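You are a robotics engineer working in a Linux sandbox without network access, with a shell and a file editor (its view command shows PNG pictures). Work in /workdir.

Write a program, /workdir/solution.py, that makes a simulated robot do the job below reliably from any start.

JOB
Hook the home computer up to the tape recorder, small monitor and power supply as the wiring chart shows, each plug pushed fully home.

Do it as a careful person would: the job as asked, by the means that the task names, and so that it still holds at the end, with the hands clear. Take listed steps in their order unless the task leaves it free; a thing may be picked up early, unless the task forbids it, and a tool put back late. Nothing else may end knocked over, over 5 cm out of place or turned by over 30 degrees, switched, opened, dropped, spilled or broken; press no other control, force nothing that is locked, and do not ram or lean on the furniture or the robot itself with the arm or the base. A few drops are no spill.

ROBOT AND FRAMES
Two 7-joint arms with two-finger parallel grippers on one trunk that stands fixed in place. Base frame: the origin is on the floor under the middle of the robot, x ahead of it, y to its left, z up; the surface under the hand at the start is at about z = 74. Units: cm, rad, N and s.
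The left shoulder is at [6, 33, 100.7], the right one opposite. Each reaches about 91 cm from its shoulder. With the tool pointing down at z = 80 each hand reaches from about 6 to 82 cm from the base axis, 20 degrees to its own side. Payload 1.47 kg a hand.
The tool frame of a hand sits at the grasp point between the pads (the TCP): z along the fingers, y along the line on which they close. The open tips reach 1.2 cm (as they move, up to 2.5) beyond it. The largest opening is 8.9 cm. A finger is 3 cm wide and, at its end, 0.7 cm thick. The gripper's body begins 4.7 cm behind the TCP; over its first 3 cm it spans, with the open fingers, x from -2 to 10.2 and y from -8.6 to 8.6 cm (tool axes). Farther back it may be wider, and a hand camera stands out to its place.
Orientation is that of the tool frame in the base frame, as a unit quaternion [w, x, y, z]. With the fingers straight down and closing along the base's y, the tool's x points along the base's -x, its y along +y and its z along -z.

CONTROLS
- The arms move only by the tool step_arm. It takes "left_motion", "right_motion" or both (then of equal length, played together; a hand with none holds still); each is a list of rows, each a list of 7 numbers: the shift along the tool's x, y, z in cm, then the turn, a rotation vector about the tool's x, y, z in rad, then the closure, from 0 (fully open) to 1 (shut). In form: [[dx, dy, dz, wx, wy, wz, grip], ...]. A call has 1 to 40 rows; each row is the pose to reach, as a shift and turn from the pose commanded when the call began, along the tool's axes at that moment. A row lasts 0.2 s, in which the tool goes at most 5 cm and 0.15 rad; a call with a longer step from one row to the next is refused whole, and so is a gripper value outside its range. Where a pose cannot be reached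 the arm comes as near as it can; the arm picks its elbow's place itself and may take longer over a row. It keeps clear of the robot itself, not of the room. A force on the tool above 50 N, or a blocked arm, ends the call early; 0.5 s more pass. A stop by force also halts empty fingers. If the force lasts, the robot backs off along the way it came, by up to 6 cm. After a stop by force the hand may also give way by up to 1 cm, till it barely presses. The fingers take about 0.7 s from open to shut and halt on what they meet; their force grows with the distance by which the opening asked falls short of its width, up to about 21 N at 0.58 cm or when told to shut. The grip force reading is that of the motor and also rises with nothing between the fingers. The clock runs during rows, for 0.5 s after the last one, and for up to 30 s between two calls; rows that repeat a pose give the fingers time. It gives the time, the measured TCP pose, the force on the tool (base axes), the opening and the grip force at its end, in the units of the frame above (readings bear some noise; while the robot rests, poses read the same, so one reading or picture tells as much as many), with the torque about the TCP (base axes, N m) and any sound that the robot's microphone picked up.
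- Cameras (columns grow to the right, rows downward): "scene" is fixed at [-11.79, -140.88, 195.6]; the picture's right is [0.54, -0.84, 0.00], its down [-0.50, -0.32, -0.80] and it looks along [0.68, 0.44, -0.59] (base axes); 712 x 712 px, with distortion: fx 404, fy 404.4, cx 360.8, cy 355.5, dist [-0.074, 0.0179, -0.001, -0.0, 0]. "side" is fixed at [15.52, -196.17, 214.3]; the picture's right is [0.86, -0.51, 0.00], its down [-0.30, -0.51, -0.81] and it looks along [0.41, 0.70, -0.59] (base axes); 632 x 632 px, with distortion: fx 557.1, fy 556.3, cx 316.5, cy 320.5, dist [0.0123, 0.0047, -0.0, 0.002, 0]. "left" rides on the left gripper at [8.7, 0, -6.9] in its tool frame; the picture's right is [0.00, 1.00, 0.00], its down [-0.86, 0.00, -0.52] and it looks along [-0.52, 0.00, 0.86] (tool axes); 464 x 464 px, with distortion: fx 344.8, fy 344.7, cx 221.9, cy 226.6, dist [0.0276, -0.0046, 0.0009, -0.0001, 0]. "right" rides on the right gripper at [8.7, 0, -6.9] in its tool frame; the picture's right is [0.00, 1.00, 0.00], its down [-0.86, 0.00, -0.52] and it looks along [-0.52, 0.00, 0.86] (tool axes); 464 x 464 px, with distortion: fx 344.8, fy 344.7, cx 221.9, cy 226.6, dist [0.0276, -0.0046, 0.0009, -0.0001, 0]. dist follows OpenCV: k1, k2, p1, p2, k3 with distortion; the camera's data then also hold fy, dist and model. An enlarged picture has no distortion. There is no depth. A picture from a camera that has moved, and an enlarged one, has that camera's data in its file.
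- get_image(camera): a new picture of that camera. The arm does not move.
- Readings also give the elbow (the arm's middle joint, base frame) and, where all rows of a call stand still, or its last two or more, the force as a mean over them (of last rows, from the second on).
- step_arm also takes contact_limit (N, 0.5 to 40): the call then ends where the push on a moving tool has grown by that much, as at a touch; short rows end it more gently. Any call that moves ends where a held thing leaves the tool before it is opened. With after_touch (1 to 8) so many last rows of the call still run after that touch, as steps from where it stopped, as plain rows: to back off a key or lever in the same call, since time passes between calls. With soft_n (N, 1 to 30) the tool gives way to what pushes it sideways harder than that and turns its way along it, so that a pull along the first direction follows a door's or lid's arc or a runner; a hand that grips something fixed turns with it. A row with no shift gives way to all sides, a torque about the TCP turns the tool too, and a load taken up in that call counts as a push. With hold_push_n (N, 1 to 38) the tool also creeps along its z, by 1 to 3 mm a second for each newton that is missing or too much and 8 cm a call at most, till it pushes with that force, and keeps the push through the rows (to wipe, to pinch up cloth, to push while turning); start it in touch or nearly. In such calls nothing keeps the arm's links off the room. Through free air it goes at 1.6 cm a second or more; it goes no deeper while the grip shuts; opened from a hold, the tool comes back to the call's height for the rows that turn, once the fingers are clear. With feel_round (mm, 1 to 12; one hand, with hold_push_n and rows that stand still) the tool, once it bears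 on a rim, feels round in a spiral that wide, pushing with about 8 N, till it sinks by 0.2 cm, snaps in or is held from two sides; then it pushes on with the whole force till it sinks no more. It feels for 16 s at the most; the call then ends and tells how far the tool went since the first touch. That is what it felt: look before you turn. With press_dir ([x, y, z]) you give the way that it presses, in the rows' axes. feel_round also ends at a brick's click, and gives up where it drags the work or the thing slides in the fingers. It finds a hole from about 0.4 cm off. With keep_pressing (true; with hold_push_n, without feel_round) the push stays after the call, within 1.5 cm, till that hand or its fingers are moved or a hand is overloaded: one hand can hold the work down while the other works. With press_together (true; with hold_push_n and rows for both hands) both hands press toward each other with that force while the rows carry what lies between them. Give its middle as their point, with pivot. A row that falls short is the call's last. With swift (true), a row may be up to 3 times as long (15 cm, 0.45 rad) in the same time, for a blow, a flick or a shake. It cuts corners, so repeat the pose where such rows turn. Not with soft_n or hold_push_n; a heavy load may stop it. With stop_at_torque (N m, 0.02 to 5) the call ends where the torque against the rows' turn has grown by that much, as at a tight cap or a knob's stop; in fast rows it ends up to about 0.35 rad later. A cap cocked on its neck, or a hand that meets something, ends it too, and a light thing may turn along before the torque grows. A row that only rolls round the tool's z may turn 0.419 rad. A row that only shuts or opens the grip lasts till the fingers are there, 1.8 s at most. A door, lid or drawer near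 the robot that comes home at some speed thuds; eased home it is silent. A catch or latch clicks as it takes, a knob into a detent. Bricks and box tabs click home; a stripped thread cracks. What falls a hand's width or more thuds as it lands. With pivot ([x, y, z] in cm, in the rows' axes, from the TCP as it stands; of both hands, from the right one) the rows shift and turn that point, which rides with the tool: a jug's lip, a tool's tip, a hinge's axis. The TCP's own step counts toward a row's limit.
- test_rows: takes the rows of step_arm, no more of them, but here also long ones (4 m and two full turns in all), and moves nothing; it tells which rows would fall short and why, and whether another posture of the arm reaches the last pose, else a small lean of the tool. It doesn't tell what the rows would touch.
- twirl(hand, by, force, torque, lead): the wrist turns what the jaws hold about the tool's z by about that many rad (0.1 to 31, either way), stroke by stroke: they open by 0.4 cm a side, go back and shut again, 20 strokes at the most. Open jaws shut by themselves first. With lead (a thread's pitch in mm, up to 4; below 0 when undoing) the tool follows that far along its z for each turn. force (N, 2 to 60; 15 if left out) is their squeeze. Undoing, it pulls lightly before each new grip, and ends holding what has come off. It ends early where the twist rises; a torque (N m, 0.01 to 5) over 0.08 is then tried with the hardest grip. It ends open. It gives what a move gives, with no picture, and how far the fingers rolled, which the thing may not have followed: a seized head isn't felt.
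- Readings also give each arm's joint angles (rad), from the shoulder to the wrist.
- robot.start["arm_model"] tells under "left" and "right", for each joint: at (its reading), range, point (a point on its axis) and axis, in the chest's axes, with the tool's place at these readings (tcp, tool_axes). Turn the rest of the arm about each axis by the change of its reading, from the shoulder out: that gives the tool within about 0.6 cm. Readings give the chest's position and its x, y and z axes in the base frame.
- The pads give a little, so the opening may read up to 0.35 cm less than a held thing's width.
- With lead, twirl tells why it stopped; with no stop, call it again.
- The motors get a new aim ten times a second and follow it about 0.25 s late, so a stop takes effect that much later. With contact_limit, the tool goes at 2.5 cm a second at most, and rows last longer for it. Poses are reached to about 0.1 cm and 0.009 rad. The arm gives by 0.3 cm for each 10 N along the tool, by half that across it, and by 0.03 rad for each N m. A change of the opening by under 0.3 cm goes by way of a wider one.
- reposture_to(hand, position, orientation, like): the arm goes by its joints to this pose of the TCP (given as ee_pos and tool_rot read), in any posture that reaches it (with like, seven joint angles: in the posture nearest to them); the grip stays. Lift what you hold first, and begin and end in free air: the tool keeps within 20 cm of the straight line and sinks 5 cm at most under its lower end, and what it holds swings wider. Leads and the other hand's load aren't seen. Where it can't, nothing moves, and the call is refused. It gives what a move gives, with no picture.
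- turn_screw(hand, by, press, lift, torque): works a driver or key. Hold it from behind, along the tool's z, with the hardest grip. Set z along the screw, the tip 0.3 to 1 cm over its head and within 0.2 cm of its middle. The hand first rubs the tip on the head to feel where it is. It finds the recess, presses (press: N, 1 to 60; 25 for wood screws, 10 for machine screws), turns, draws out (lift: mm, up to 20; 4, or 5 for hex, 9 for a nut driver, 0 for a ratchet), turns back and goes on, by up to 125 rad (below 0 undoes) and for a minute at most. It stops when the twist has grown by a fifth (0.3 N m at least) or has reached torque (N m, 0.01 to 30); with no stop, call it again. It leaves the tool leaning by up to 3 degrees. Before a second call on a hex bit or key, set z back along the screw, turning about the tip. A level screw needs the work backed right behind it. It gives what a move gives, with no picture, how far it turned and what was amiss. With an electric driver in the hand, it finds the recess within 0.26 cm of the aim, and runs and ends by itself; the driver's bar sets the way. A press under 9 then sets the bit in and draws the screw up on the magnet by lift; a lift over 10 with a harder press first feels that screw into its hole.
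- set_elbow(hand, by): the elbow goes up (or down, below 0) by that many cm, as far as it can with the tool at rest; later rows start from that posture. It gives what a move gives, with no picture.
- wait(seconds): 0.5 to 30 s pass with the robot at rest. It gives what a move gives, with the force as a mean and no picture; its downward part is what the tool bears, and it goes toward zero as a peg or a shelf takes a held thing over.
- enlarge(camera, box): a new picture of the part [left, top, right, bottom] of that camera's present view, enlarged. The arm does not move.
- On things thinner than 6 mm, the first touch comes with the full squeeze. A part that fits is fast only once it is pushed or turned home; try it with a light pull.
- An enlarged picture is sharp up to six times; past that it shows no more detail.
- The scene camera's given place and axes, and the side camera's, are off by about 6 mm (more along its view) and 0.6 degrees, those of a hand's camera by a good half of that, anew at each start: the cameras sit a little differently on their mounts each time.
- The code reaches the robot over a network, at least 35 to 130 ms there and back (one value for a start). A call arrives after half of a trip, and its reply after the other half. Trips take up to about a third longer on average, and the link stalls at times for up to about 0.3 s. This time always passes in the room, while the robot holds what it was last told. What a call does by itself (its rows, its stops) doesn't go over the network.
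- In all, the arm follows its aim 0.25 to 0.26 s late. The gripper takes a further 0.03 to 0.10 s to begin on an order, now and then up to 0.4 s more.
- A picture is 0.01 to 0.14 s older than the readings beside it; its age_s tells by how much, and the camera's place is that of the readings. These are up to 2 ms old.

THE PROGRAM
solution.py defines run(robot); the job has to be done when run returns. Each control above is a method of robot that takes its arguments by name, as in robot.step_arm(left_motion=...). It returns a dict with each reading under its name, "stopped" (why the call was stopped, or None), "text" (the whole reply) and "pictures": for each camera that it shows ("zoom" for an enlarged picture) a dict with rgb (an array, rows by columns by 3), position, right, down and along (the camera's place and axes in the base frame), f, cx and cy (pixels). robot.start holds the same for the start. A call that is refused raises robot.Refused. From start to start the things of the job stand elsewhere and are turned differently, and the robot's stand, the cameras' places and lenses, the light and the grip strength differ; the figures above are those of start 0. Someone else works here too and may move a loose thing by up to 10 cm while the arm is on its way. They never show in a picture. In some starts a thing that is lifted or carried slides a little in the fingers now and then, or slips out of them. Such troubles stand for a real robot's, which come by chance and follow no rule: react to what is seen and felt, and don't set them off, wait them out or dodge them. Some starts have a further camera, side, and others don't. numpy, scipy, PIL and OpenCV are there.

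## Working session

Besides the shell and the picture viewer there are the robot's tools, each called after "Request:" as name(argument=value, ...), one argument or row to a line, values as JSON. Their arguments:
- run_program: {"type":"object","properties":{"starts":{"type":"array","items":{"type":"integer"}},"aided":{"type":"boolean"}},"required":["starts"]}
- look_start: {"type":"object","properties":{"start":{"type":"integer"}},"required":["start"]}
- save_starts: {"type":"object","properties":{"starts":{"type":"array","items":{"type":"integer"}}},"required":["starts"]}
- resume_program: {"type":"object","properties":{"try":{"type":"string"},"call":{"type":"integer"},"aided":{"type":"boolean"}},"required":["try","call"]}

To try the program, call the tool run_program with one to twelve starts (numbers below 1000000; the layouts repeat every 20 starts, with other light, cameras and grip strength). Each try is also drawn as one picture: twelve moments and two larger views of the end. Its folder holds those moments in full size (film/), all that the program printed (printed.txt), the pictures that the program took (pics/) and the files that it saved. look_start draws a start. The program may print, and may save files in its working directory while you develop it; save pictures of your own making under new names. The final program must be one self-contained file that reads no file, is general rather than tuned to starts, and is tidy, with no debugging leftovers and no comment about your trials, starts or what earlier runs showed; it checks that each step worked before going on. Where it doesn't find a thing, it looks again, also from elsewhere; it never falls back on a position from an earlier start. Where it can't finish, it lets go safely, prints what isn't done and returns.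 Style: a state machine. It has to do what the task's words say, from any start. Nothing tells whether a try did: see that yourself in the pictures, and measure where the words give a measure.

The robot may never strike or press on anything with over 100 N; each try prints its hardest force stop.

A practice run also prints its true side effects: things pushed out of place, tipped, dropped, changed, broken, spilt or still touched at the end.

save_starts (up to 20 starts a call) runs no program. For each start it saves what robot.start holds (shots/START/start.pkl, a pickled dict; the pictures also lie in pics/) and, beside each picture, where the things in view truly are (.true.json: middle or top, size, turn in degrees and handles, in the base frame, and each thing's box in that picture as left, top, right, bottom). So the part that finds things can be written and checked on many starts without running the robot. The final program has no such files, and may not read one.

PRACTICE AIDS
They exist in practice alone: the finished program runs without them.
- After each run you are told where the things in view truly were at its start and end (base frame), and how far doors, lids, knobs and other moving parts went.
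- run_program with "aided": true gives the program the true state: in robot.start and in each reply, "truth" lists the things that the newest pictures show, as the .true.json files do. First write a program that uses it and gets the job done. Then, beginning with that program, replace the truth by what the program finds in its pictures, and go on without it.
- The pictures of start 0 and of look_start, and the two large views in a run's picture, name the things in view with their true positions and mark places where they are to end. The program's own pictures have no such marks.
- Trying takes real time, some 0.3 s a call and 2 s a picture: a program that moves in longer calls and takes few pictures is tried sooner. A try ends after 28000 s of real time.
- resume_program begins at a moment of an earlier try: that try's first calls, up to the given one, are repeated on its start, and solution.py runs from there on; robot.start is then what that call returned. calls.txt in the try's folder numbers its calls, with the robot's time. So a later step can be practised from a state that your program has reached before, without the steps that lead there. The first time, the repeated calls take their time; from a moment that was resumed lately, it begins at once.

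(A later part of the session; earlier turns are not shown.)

```bash
cd /workdir && ls -la . src dev runs && cat dev/head.py src/10_geometry.py src/20_arm.py
```

```text
.:
total 52
drwxr-xr-x  9 agent agent  4096 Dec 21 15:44 .
drwxr-xr-x 22 root  root   4096 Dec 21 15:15 ..
drwxr-xr-x  2 agent agent  4096 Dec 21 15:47 dev
drwxr-xr-x  2 agent agent  4096 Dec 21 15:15 pics
drwxr-xr-x  8 agent agent  4096 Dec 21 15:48 runs
drwxr-xr-x 22 agent agent  4096 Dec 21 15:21 shots
-rw-r--r--  1 agent agent 16096 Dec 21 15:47 solution.py
drwxr-xr-x  2 agent agent  4096 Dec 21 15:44 src
drwxr-xr-x  3 agent agent  4096 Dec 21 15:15 start0
drwxr-xr-x  2 agent agent  4096 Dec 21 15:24 view

dev:
total 72
drwxr-xr-x 2 agent agent 4096 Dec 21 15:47 .
drwxr-xr-x 9 agent agent 4096 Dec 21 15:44 ..
-rw-r--r-- 1 agent agent 5543 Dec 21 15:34 base.py
-rw-r--r-- 1 agent agent  954 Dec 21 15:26 cam.py
-rw-r--r-- 1 agent agent 1238 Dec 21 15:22 e1.py
-rw-r--r-- 1 agent agent 1095 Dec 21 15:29 e2.py
-rw-r--r-- 1 agent agent 1491 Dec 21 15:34 e3.py
-rw-r--r-- 1 agent agent 1020 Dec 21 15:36 e4.py
-rw-r--r-- 1 agent agent 3272 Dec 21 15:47 e5.py
-rw-r--r-- 1 agent agent 6472 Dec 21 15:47 hand0.py
-rw-r--r-- 1 agent agent  206 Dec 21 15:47 head.py
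-rw-r--r-- 1 agent agent 1012 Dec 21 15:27 kin.py
-rw-r--r-- 1 agent agent 1075 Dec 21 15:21 mont.py
-rw-r--r-- 1 agent agent 2451 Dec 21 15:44 plantest.py
-rw-r--r-- 1 agent agent 1046 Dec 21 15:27 post.py
-rw-r--r-- 1 agent agent  923 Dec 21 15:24 sheet.py

runs:
total 32
drwxr-xr-x 8 agent agent 4096 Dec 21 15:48 .
drwxr-xr-x 9 agent agent 4096 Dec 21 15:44 ..
drwxr-xr-x 4 agent agent 4096 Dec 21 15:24 002_start2
drwxr-xr-x 4 agent agent 4096 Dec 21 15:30 003_start6
drwxr-xr-x 4 agent agent 4096 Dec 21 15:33 004_start6
drwxr-xr-x 4 agent agent 4096 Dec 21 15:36 005_start6
drwxr-xr-x 4 agent agent 4096 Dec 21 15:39 006_start6
drwxr-xr-x 4 agent agent 4096 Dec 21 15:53 007_start17

src:
total 20
drwxr-xr-x 2 agent agent 4096 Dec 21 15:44 .
drwxr-xr-x 9 agent agent 4096 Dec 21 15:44 ..
-rw-r--r-- 1 agent agent 2012 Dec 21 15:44 10_geometry.py
-rw-r--r-- 1 agent agent 4134 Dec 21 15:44 20_arm.py
import time, pickle
import cv2
import numpy as np
from numpy.linalg import norm
from scipy.spatial.transform import Rotation
FOREARM_OFFSET=8;LINK_RADIUS=6;LOWEST_ELBOW=108;FULL_OPENING=8.87
rad=np.radians
# --------------------------------------------------------------------------- geometry

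UP = np.array([0.0, 0.0, 1.0])
FINGERS_DOWN = np.diag([-1.0, 1.0, -1.0])


def turn(vector):
    """Rotation matrix of a rotation vector."""
    return cv2.Rodrigues(np.asarray(vector, float))[0]


def turn_vector(matrix):
    return Rotation.from_matrix(matrix).as_rotvec()


def attitude(yaw=0.0, pitch=0.0, roll=0.0):
    """Axes whose x heads along yaw, is raised by pitch and has the frame rolled about it."""
    return turn([0, 0, yaw]) @ turn([0, -pitch, 0]) @ turn([roll, 0, 0])


def heading(yaw):
    return np.array([np.cos(yaw), np.sin(yaw), 0.0])


def wrap(angle):
    return (angle + np.pi) % (2 * np.pi) - np.pi


class Pose:
    """A place and a set of axes (the columns of R)."""

    def __init__(self, p, R):
        self.p, self.R = np.array(p, float), np.array(R, float)

    def __matmul__(self, other):
        return Pose(self.apply(other.p), self.R @ other.R)

    def apply(self, points):
        return np.asarray(points, float) @ self.R.T + self.p

    def inverse(self):
        return Pose(-self.R.T @ self.p, self.R.T)

    def shifted(self, by):
        return Pose(self.p + by, self.R)

    def line_to(self, goal, stride, swing=0.12):
        """Evenly spaced poses up to goal, at most stride (cm) and swing (rad) apart."""
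        spin = turn_vector(self.R.T @ goal.R)
        n = int(max(1, np.ceil(norm(goal.p - self.p) / stride), np.ceil(norm(spin) / swing)))
        return [Pose(self.p + (goal.p - self.p) * k / n, self.R @ turn(spin * k / n))
                for k in range(1, n + 1)]

    @property
    def yaw(self):
        return np.arctan2(self.R[1, 0], self.R[0, 0])

    @property
    def pitch(self):
        return np.arcsin(np.clip(self.R[2, 0], -1, 1))


def tool_pose(p, tilt, yaw=0.0, roll=0.0):
    """Fingers down, their tips swung forward by tilt, the camera on the near side."""
    return Pose(p, attitude(yaw, 0.0, roll) @ attitude(pitch=tilt) @ FINGERS_DOWN)


# --------------------------------------------------------------------------- arm model

class ArmModel:
    """Kinematics of one arm, to foresee its joint limits and where its links will be."""

    def __init__(self, model, chest):
        self.zero = np.array(model["at"])
        self.limits = np.array(model["range"])
        self.points = chest.apply(model["point"])
        axes = np.array(model["axis"]) @ chest.R.T
        self.axes = axes / norm(axes, axis=1, keepdims=True)
        self.tool = chest @ Pose(model["tcp"], np.array(model["tool_axes"]).T)

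    def frames(self, joints):
        """A point on each joint's axis, the axes, and the tool's pose."""
        points, axes = np.empty((7, 3)), np.empty((7, 3))
        R, p = np.eye(3), np.zeros(3)
        for i in range(7):
            points[i], axes[i] = R @ self.points[i] + p, R @ self.axes[i]
            R = R @ turn(self.axes[i] * (joints[i] - self.zero[i]))
            p = points[i] - R @ self.points[i]
        return points, axes, Pose(p, R) @ self.tool

    @staticmethod
    def lean(points):
        """Angle of the elbow out of the upright plane through shoulder and wrist, left positive."""
        reach, elbow = points[4] - points[0], points[3] - points[0]
        left = np.cross(UP, reach)
        return np.arctan2(elbow @ left * norm(reach), elbow @ np.cross(reach, left))

    def _linearise(self, joints, goal):
        points, axes, tool = self.frames(joints)
        jacobian = np.vstack([np.cross(axes, tool.p - points).T / 100, axes.T])
        miss = np.r_[(goal.p - tool.p) / 100, cv2.Rodrigues(goal.R @ tool.R.T)[0].ravel()]
        return jacobian, miss, points, axes

    def solve(self, goal, lean, seed):
        """Joint angles near seed that reach goal with the elbow at this lean, or None."""
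        joints = np.array(seed, float)
        for _ in range(40):
            jacobian, miss, points, axes = self._linearise(joints, goal)
            now, slope = self.lean(points), np.zeros(7)
            for i in range(4):
                moved = points.copy()
                moved[i + 1:] += 1e-4 * np.cross(axes[i], points[i + 1:] - points[i])
                slope[i] = wrap(self.lean(moved) - now) / 1e-4
            jacobian, miss = np.vstack([jacobian, 0.3 * slope]), np.r_[miss, 0.3 * wrap(lean - now)]
            if norm(miss) < 2e-4:
                return wrap(joints - self.limits.mean(1)) + self.limits.mean(1)
            step = np.linalg.solve(jacobian.T @ jacobian + 1e-5 * np.eye(7), jacobian.T @ miss)
            joints += step * min(1.0, 0.4 / np.abs(step).max())
        return None

    def follow(self, joints, goals):
        """The postures passed on straight lines through goals with least joint motion, or None."""
        postures, here = [np.array(joints, float)], self.frames(joints)[2]
        for goal in goals:
            for pose in here.line_to(goal, 2.5):
                joints = postures[-1].copy()
                for _ in range(3):
                    jacobian, miss = self._linearise(joints, pose)[:2]
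                    joints += jacobian.T @ np.linalg.solve(jacobian @ jacobian.T + 1e-5 * np.eye(6), miss)
                if norm(miss) > 0.01:
                    return None
                postures.append(joints)
            here = goal
        return postures

    def room(self, postures, wall):
        """How easy the tightest posture is: 1 is ample, 0 is at a joint's limit or at the wall."""
        if postures is None:
            return -np.inf
        least = 1.0
        for joints in postures:
            points, axes, _ = self.frames(joints)
            spare = np.minimum(joints - self.limits[:, 0], self.limits[:, 1] - joints)
            forearm = points[3] + FOREARM_OFFSET * axes[3] - np.outer([0, 10, 20], axes[4])
            widest = max(forearm[:, 1].max(), points[4, 1] + 1.0) + LINK_RADIUS
            least = min(least, np.delete(spare, 3).min() / 0.4, (self.limits[3, 1] - joints[3]) / 0.25,
                        (joints[3] - 0.6) / 0.5, (wall - widest - 1.5) / 5.0,
                        (points[3, 2] - LOWEST_ELBOW) / 5.0)
        return least
```

```bash
cd /workdir && cat dev/hand0.py dev/e5.py dev/cam.py dev/sheet.py
```

```text
class Hand:
    def __init__(self, rig, name):
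        self.rig, self.name = rig, name
        st = rig.start
        self.arm = ArmModel(st["arm_model"][name], Pose(st["chest position"], np.array(st["chest axes"]).T))
        self.aim = self.pose
        self.closure = 0.0 if self.read('grip_width') > 1.6 and self.read('gripper_force') < 5 else 1.0
        if self.closure == 0: self.closure = max(0, 1 - self.read('grip_width') / FULL_OPENING)
    def read(self, key): return self.rig.reply[f"{self.name}_{key}"]
    @property
    def pose(self):
        w, x, y, z = self.read("tool_rot")
        return Pose(self.read("ee_pos"), Rotation.from_quat([x, y, z, w]).as_matrix())
    @property
    def force(self): return np.array(self.read("ft_force"))
    @property
    def joints(self): return np.array(self.read("joint angles"))
    def move(self, *goals, opening=None, stride=3.0, rest=0, **options):
        if opening is not None: self.closure = float(np.clip(1 - opening / FULL_OPENING, 0, 1))
        poses, here = [], self.aim
        for goal in goals or [self.aim]:
            poses += here.line_to(goal, stride); here = goal
        poses += poses[-1:] * rest
        back = self.aim.inverse()
        rows = [[*map(float, (back @ q).p), *map(float, turn_vector((back @ q).R)), self.closure] for q in poses]
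        t = time.time()
        L = self.rig.reply = self.rig.robot.step_arm(**{self.name + "_motion": rows}, **options)
        err = self.pose.p - here.p
        self.aim = self.pose if L["stopped"] or norm(err) > 1.5 or 'hold_push_n' in options else here
        print(' ', self.name[0], len(rows), options or '', self.pose.p.round(2), 'err', err.round(2), 'F', self.force, 'T', self.read('ft_torque'), 'w', self.read('grip_width'), self.read('gripper_force'), 'q', self.joints.round(2), [l for l in L['text'].split('\n') if not l.startswith(('left', 'right', 'chest', 'clock'))], 't', L['clock'], 'rt %.1f' % (time.time() - t))
        return L
    def settle(self, want, tol=0.04, tries=3):
        for _ in range(tries):
            e = want.p - self.pose.p
            if norm(e) < tol: break
            self.move(Pose(self.aim.p + e, self.aim.R), rest=1)
    def repost(self, goal, joints):
        x, y, z, w = Rotation.from_matrix(goal.R).as_quat()
        L = self.rig.reply = self.rig.robot.reposture_to(hand=self.name, position=list(map(float, goal.p)), orientation=[float(v) for v in (w, x, y, z)], like=list(map(float, joints)))
        self.aim = goal
        print('  repost', self.name, joints.round(2), self.joints.round(2), self.pose.p, L['stopped'], L['clock'])
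    def seed(self, lean):
        s = (1 if self.name == 'left' else -1) * np.sign(-lean)
        return [-.9 * np.sign(-lean) * (1 if self.name == 'left' else -1), -.6, .9 * s, 2.3, .6 * s, .8, 2.8 * s]
    def keep(self, L, key, name):
        pic = dict(L['pictures'][key]); pic['name'] = name; pic['hand'] = self.name
        pic['read'] = {k: v for k, v in self.rig.reply.items() if k not in ('pictures', 'text', 'arm_model', 'truth')}
        pic['truth'] = L.get('truth')
        for t in L.get('truth') or []: self.rig.note(t)
        with open('k%03d_%s.pkl' % (self.rig.n, name), 'wb') as f: pickle.dump(pic, f)
        self.rig.n += 1
        return pic
    def pic(self, name): return self.keep(self.rig.robot.get_image(camera=self.name), self.name, name)
    def zoom(self, X, half, name):
        c = self.pose.inverse().apply(X) - [8.7, 0, -6.9]
        c = np.array([[0, 1, 0], [-.8557, 0, -.5175], [-.5175, 0, .8557]]) @ c
        u, v = 222 + 344.8 * c[0] / c[2], 226.6 + 344.8 * c[1] / c[2]
        r = int(min(231, max(39, half / c[2] * 344.8)))
        u = int(np.clip(u, r, 463 - r)); v = int(np.clip(v, r, 463 - r))
        return self.keep(self.rig.robot.enlarge(camera=self.name, box=[u - r, v - r, u + r, v + r]), 'zoom', name)

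class Rig:
    def __init__(self, robot):
        self.robot = robot; self.reply = robot.start; self.n = 0; self.things = {}
        self.start = robot.start if 'arm_model' in robot.start else pickle.load(open('/workdir/shots/0/start.pkl', 'rb'))
        self.left, self.right = Hand(self, 'left'), Hand(self, 'right')
        for t in robot.start.get('truth', []): self.note(t)
    def note(self, t):
        L = self.things.setdefault(t['name'], [])
        if 'plug' in t['name'] and 'black' not in t['name']:
            if L and (len(L) == 2 or norm(np.subtract(L[0]['centre'], t['centre'])) < 5):
                L[int(np.argmin([norm(np.subtract(o['centre'], t['centre'])) for o in L]))] = t
            else: L.append(t)
        else: L[:] = [t]
    def socket(self, n, off):
        t = self.things[n][0]; yw = rad(t['yaw'] + 90)
        return Pose(np.array([*t['centre'][:2], 77.]) - heading(yw) * t['size'][1] / 2 + heading(yw + np.pi / 2) * off, attitude(yw))
    def plug(self, col, i):
        t = sorted(self.things[col + ' plug'], key=lambda t: -t['centre'][1])[i]; yw = rad(t['yaw'] + 90)
        return Pose(np.array(t['centre']) + heading(yw) * (3.8 - t['size'][2] / 2), attitude(yw))

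def hold(tilt, ahead=0.35):
    return tool_pose([-(1.5 * np.cos(tilt) + 2.5 * np.sin(tilt) + ahead), 0, 2.5 * np.cos(tilt) + 1.5 * np.sin(tilt) - .52], tilt)
PIN = {'white': 1.4, 'red': 1.4, 'yellow': 1.0, 'black': 1.0}
JOBS = [('white',0,'tape recorder',-3),('white',1,'home computer',10.5),('red',0,'tape recorder',3),('red',1,'home computer',3.5),('yellow',0,'home computer',-3.5),('yellow',1,'small monitor',6.5),('black',0,'home computer',-10.5)]
def park(h):
    return tool_pose([34, 30, 102], rad(8), rad(-10)) if h.name == 'left' else tool_pose([34, -18, 102], rad(8))

def push(h, start, ax, pin, fmax=17):
    want = 0.; snap = None; f0 = h.force
    side = np.cross(UP, ax); line = start.p.copy()
    for k in range(30):
        p = h.pose; e = line - p.p; e -= ax * (e @ ax)
        spin = turn_vector(start.R @ p.R.T)
        L = h.move(Pose(h.aim.p + 0.9 * e + ax * 0.25, turn(0.7 * spin) @ h.aim.R), rest=2)
        f = h.force - f0; d = (h.pose.p - start.p) @ ax
        if abs(f @ side) > 2: line += side * 0.02 * (f @ side)
        print('      depth %.2f push %.1f side %.1f up %.1f' % (d, -f @ ax, f @ side, f[2]), [(t['name'], t['centre'], t['yaw'], t['tilt']) for t in L.get('truth', []) if 'yaw' in t and norm(np.subtract(t['centre'], p.p)) < 5])
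        if 'snap' in L['text'] and snap is None: snap = d
        if -f @ ax > fmax or (snap is not None and d > snap + 1.0): break

def run(robot):
    rig = Rig(robot); wall = 50.3
    L, Rr = rig.left, rig.right
    Rr.move(tool_pose([34, -10, 101], rad(8)))
    g = tool_pose([34, 27, 101], rad(8), rad(-5)); L.repost(g, L.arm.solve(g, rad(-45), L.seed(-1)))
    for h in (L, Rr):
        h.pic('survey')
        y0 = 27 if h is L else -10
        x = rig.things['power supply'][0]['centre'][0] - 10.5 if 'power supply' in rig.things else 68
        for dy in (9, -9): h.zoom([x, y0 + dy, 77], 12, 'row')
    wall = 50.3 + 5 * round((rig.things['tape recorder'][0]['centre'][1] - 34.5) / 5) if 'tape recorder' in rig.things else 50.3
    for n, c, sz in (('tape recorder', [79.3, 34.5, 77], 21.5), ('home computer', [79.8, 10, 77], 20.5)):
        rig.things.setdefault(n, [dict(centre=c, yaw=-90, size=[0, sz, 0])])
    used = None
    for col, i, dev, off in JOBS:
        print('JOB', col, i, dev)
        H = hold(rad(22 if 'mon' in dev else 14))
        P = rig.plug(col, i); S = rig.socket(dev, off); G = P @ H; E = S @ H
        best = (-9,)
        for h in (L, Rr):
            for ln in (-55, -40, -25, -10, 10, 25):
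                q = h.arm.solve(G.shifted([0, 0, 9]), rad(ln), h.seed(ln))
                if q is None: continue
                r = h.arm.room(h.arm.follow(q, [G, E.shifted([-3, 0, 0]), E.shifted([1.5, 0, 0]), E.shifted([-4, 0, 8])]), wall) - 0.001 * abs(ln)
                if r > best[0]: best = (r, h, q, ln)
        r, h, q, ln = best; print('plan', h.name, r, ln)
        o = L if h is Rr else Rr
        if norm(o.pose.p - park(o).p) > 12: 
            g = park(o); q2 = o.arm.solve(g, rad(-45 if o is L else -10), o.seed(-1)); o.repost(g, q2)
        h.move(h.aim.shifted([0, 0, max(0, 92 - h.aim.p[2])]), opening=2.5)
        hi = G.shifted([0, 0, 16]); h.repost(hi, h.arm.solve(hi, rad(ln), q))
        h.move(G.shifted([0, 0, 9]))
        h.pic(col + '_hover')
        P = rig.plug(col, i); G = P @ H
        h.move(G.shifted([0, 0, 2.5]))
        h.pic(col + '_near')
        h.zoom(P.apply([-1.2, 0, 0]), 3.2, col + '_nearz')
        h.move(G, stride=0.7, rest=1); h.settle(G, 0.06, 2)
        h.move(opening=0, rest=3)
        H = P.inverse() @ h.pose; H.p[1] = 0; H.R = hold(rad(22 if 'mon' in dev else 14)).R
        h.zoom(h.pose.apply([-0.6, 0, 1.6]), 2.0, col + '_shut')
        S = rig.socket(dev, off); ax = S.R[:, 0]; E = S @ H
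        low = E.shifted(-ax * (PIN[col] + 1.2) - UP * 1.3)
        h.move(h.aim.shifted([0, 0, 3]), low.shifted(-ax * 1.5 + UP * 2), low, stride=1.5, rest=1)
        h.pic(col + '_low')
        h.zoom(h.pose.apply([-0.6, 0, 1.6]), 2.0, col + '_held')
        h.zoom(S.p, 1.7, col + '_ring')
        S = rig.socket(dev, off); ax = S.R[:, 0]; E = S @ H
        front = E.shifted(-ax * (PIN[col] + 0.3))
        h.move(front, stride=0.7, rest=1); h.settle(front)
        h.zoom(h.pose.apply([-0.6, 0, 1.6]), 2.0, col + '_front')
        push(h, front, ax, PIN[col])
        h.zoom(h.pose.apply([-0.6, 0, 1.6]), 2.0, col + '_in')
        h.move(h.pose.shifted(-ax * 0.05), rest=1)
        h.move(opening=2.6, rest=2)
        h.move(h.aim.shifted(-ax * 0.6), h.aim.shifted(-ax * 0.6 + UP * 5), stride=1.5)
        h.zoom(S.p - ax, 3, col + '_after')
        h.move(h.aim.shifted(-ax * 5 + UP * 7))
        h.pic(col + '_away')
import numpy as np,cv2,pickle,json
def axes(p): return np.array([p['right'],p['down'],p['along']],float)
def K(p): return np.array([[p['f'],0,p['cx']],[0,p.get('fy',p['f']),p['cy']],[0,0,1.]])
def D(p): return np.array(p.get('dist',np.zeros(5)),float)
def rays(p,uv):
    n=cv2.undistortPoints(np.array(uv,float).reshape(-1,1,2),K(p),D(p)).reshape(-1,2)
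    return np.c_[n,np.ones(len(n))]@axes(p)
def onz(p,uv,z):
    d=rays(p,uv);o=np.array(p['position']);return o+d*((z-o[2])/d[:,2:3])
def proj(p,X):
    c=(np.array(X,float).reshape(-1,3)-p['position'])@axes(p).T
    return cv2.projectPoints(c,np.zeros(3),np.zeros(3),K(p),D(p))[0].reshape(-1,2)
def topview(p,z,x0,x1,y0,y1,res):
    xs=np.arange(x1,x0,-res);ys=np.arange(y1,y0,-res)
    X=np.stack([*np.meshgrid(xs,ys,indexing='ij'),np.full((len(xs),len(ys)),z)],-1)
    uv=proj(p,X).reshape(len(xs),len(ys),2).astype(np.float32)
    return cv2.remap(p['rgb'],uv[...,0],uv[...,1],cv2.INTER_LINEAR)
import sys,pickle,glob,numpy as np,cv2,os
def sheet(files,out,cols=4,size=464):
    tiles=[]
    for f in files:
        if f.endswith('.pkl'): im=pickle.load(open(f,'rb'))['rgb'][::-1,::-1,::-1]
        else:
            im=cv2.imread(f)
            if '/pics/' in f and 'scene' not in f and 'side' not in f: im=im[::-1,::-1]
        h,w=im.shape[:2]; k=size/max(h,w)
        im=cv2.resize(np.ascontiguousarray(im),None,fx=k,fy=k,interpolation=cv2.INTER_AREA if k<1 else cv2.INTER_CUBIC)
        t=np.zeros((size,size,3),np.uint8); t[:im.shape[0],:im.shape[1]]=im[:size,:size]
        cv2.putText(t,os.path.basename(f)[:-4],(3,14),0,0.5,(0,255,0),1); tiles.append(t)
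    while len(tiles)%cols: tiles.append(np.zeros_like(tiles[0]))
    cv2.imwrite(out,np.vstack([np.hstack(tiles[i:i+cols]) for i in range(0,len(tiles),cols)]))
if __name__=='__main__':
    sheet(sys.argv[4:],sys.argv[1],int(sys.argv[2]),int(sys.argv[3]))
```

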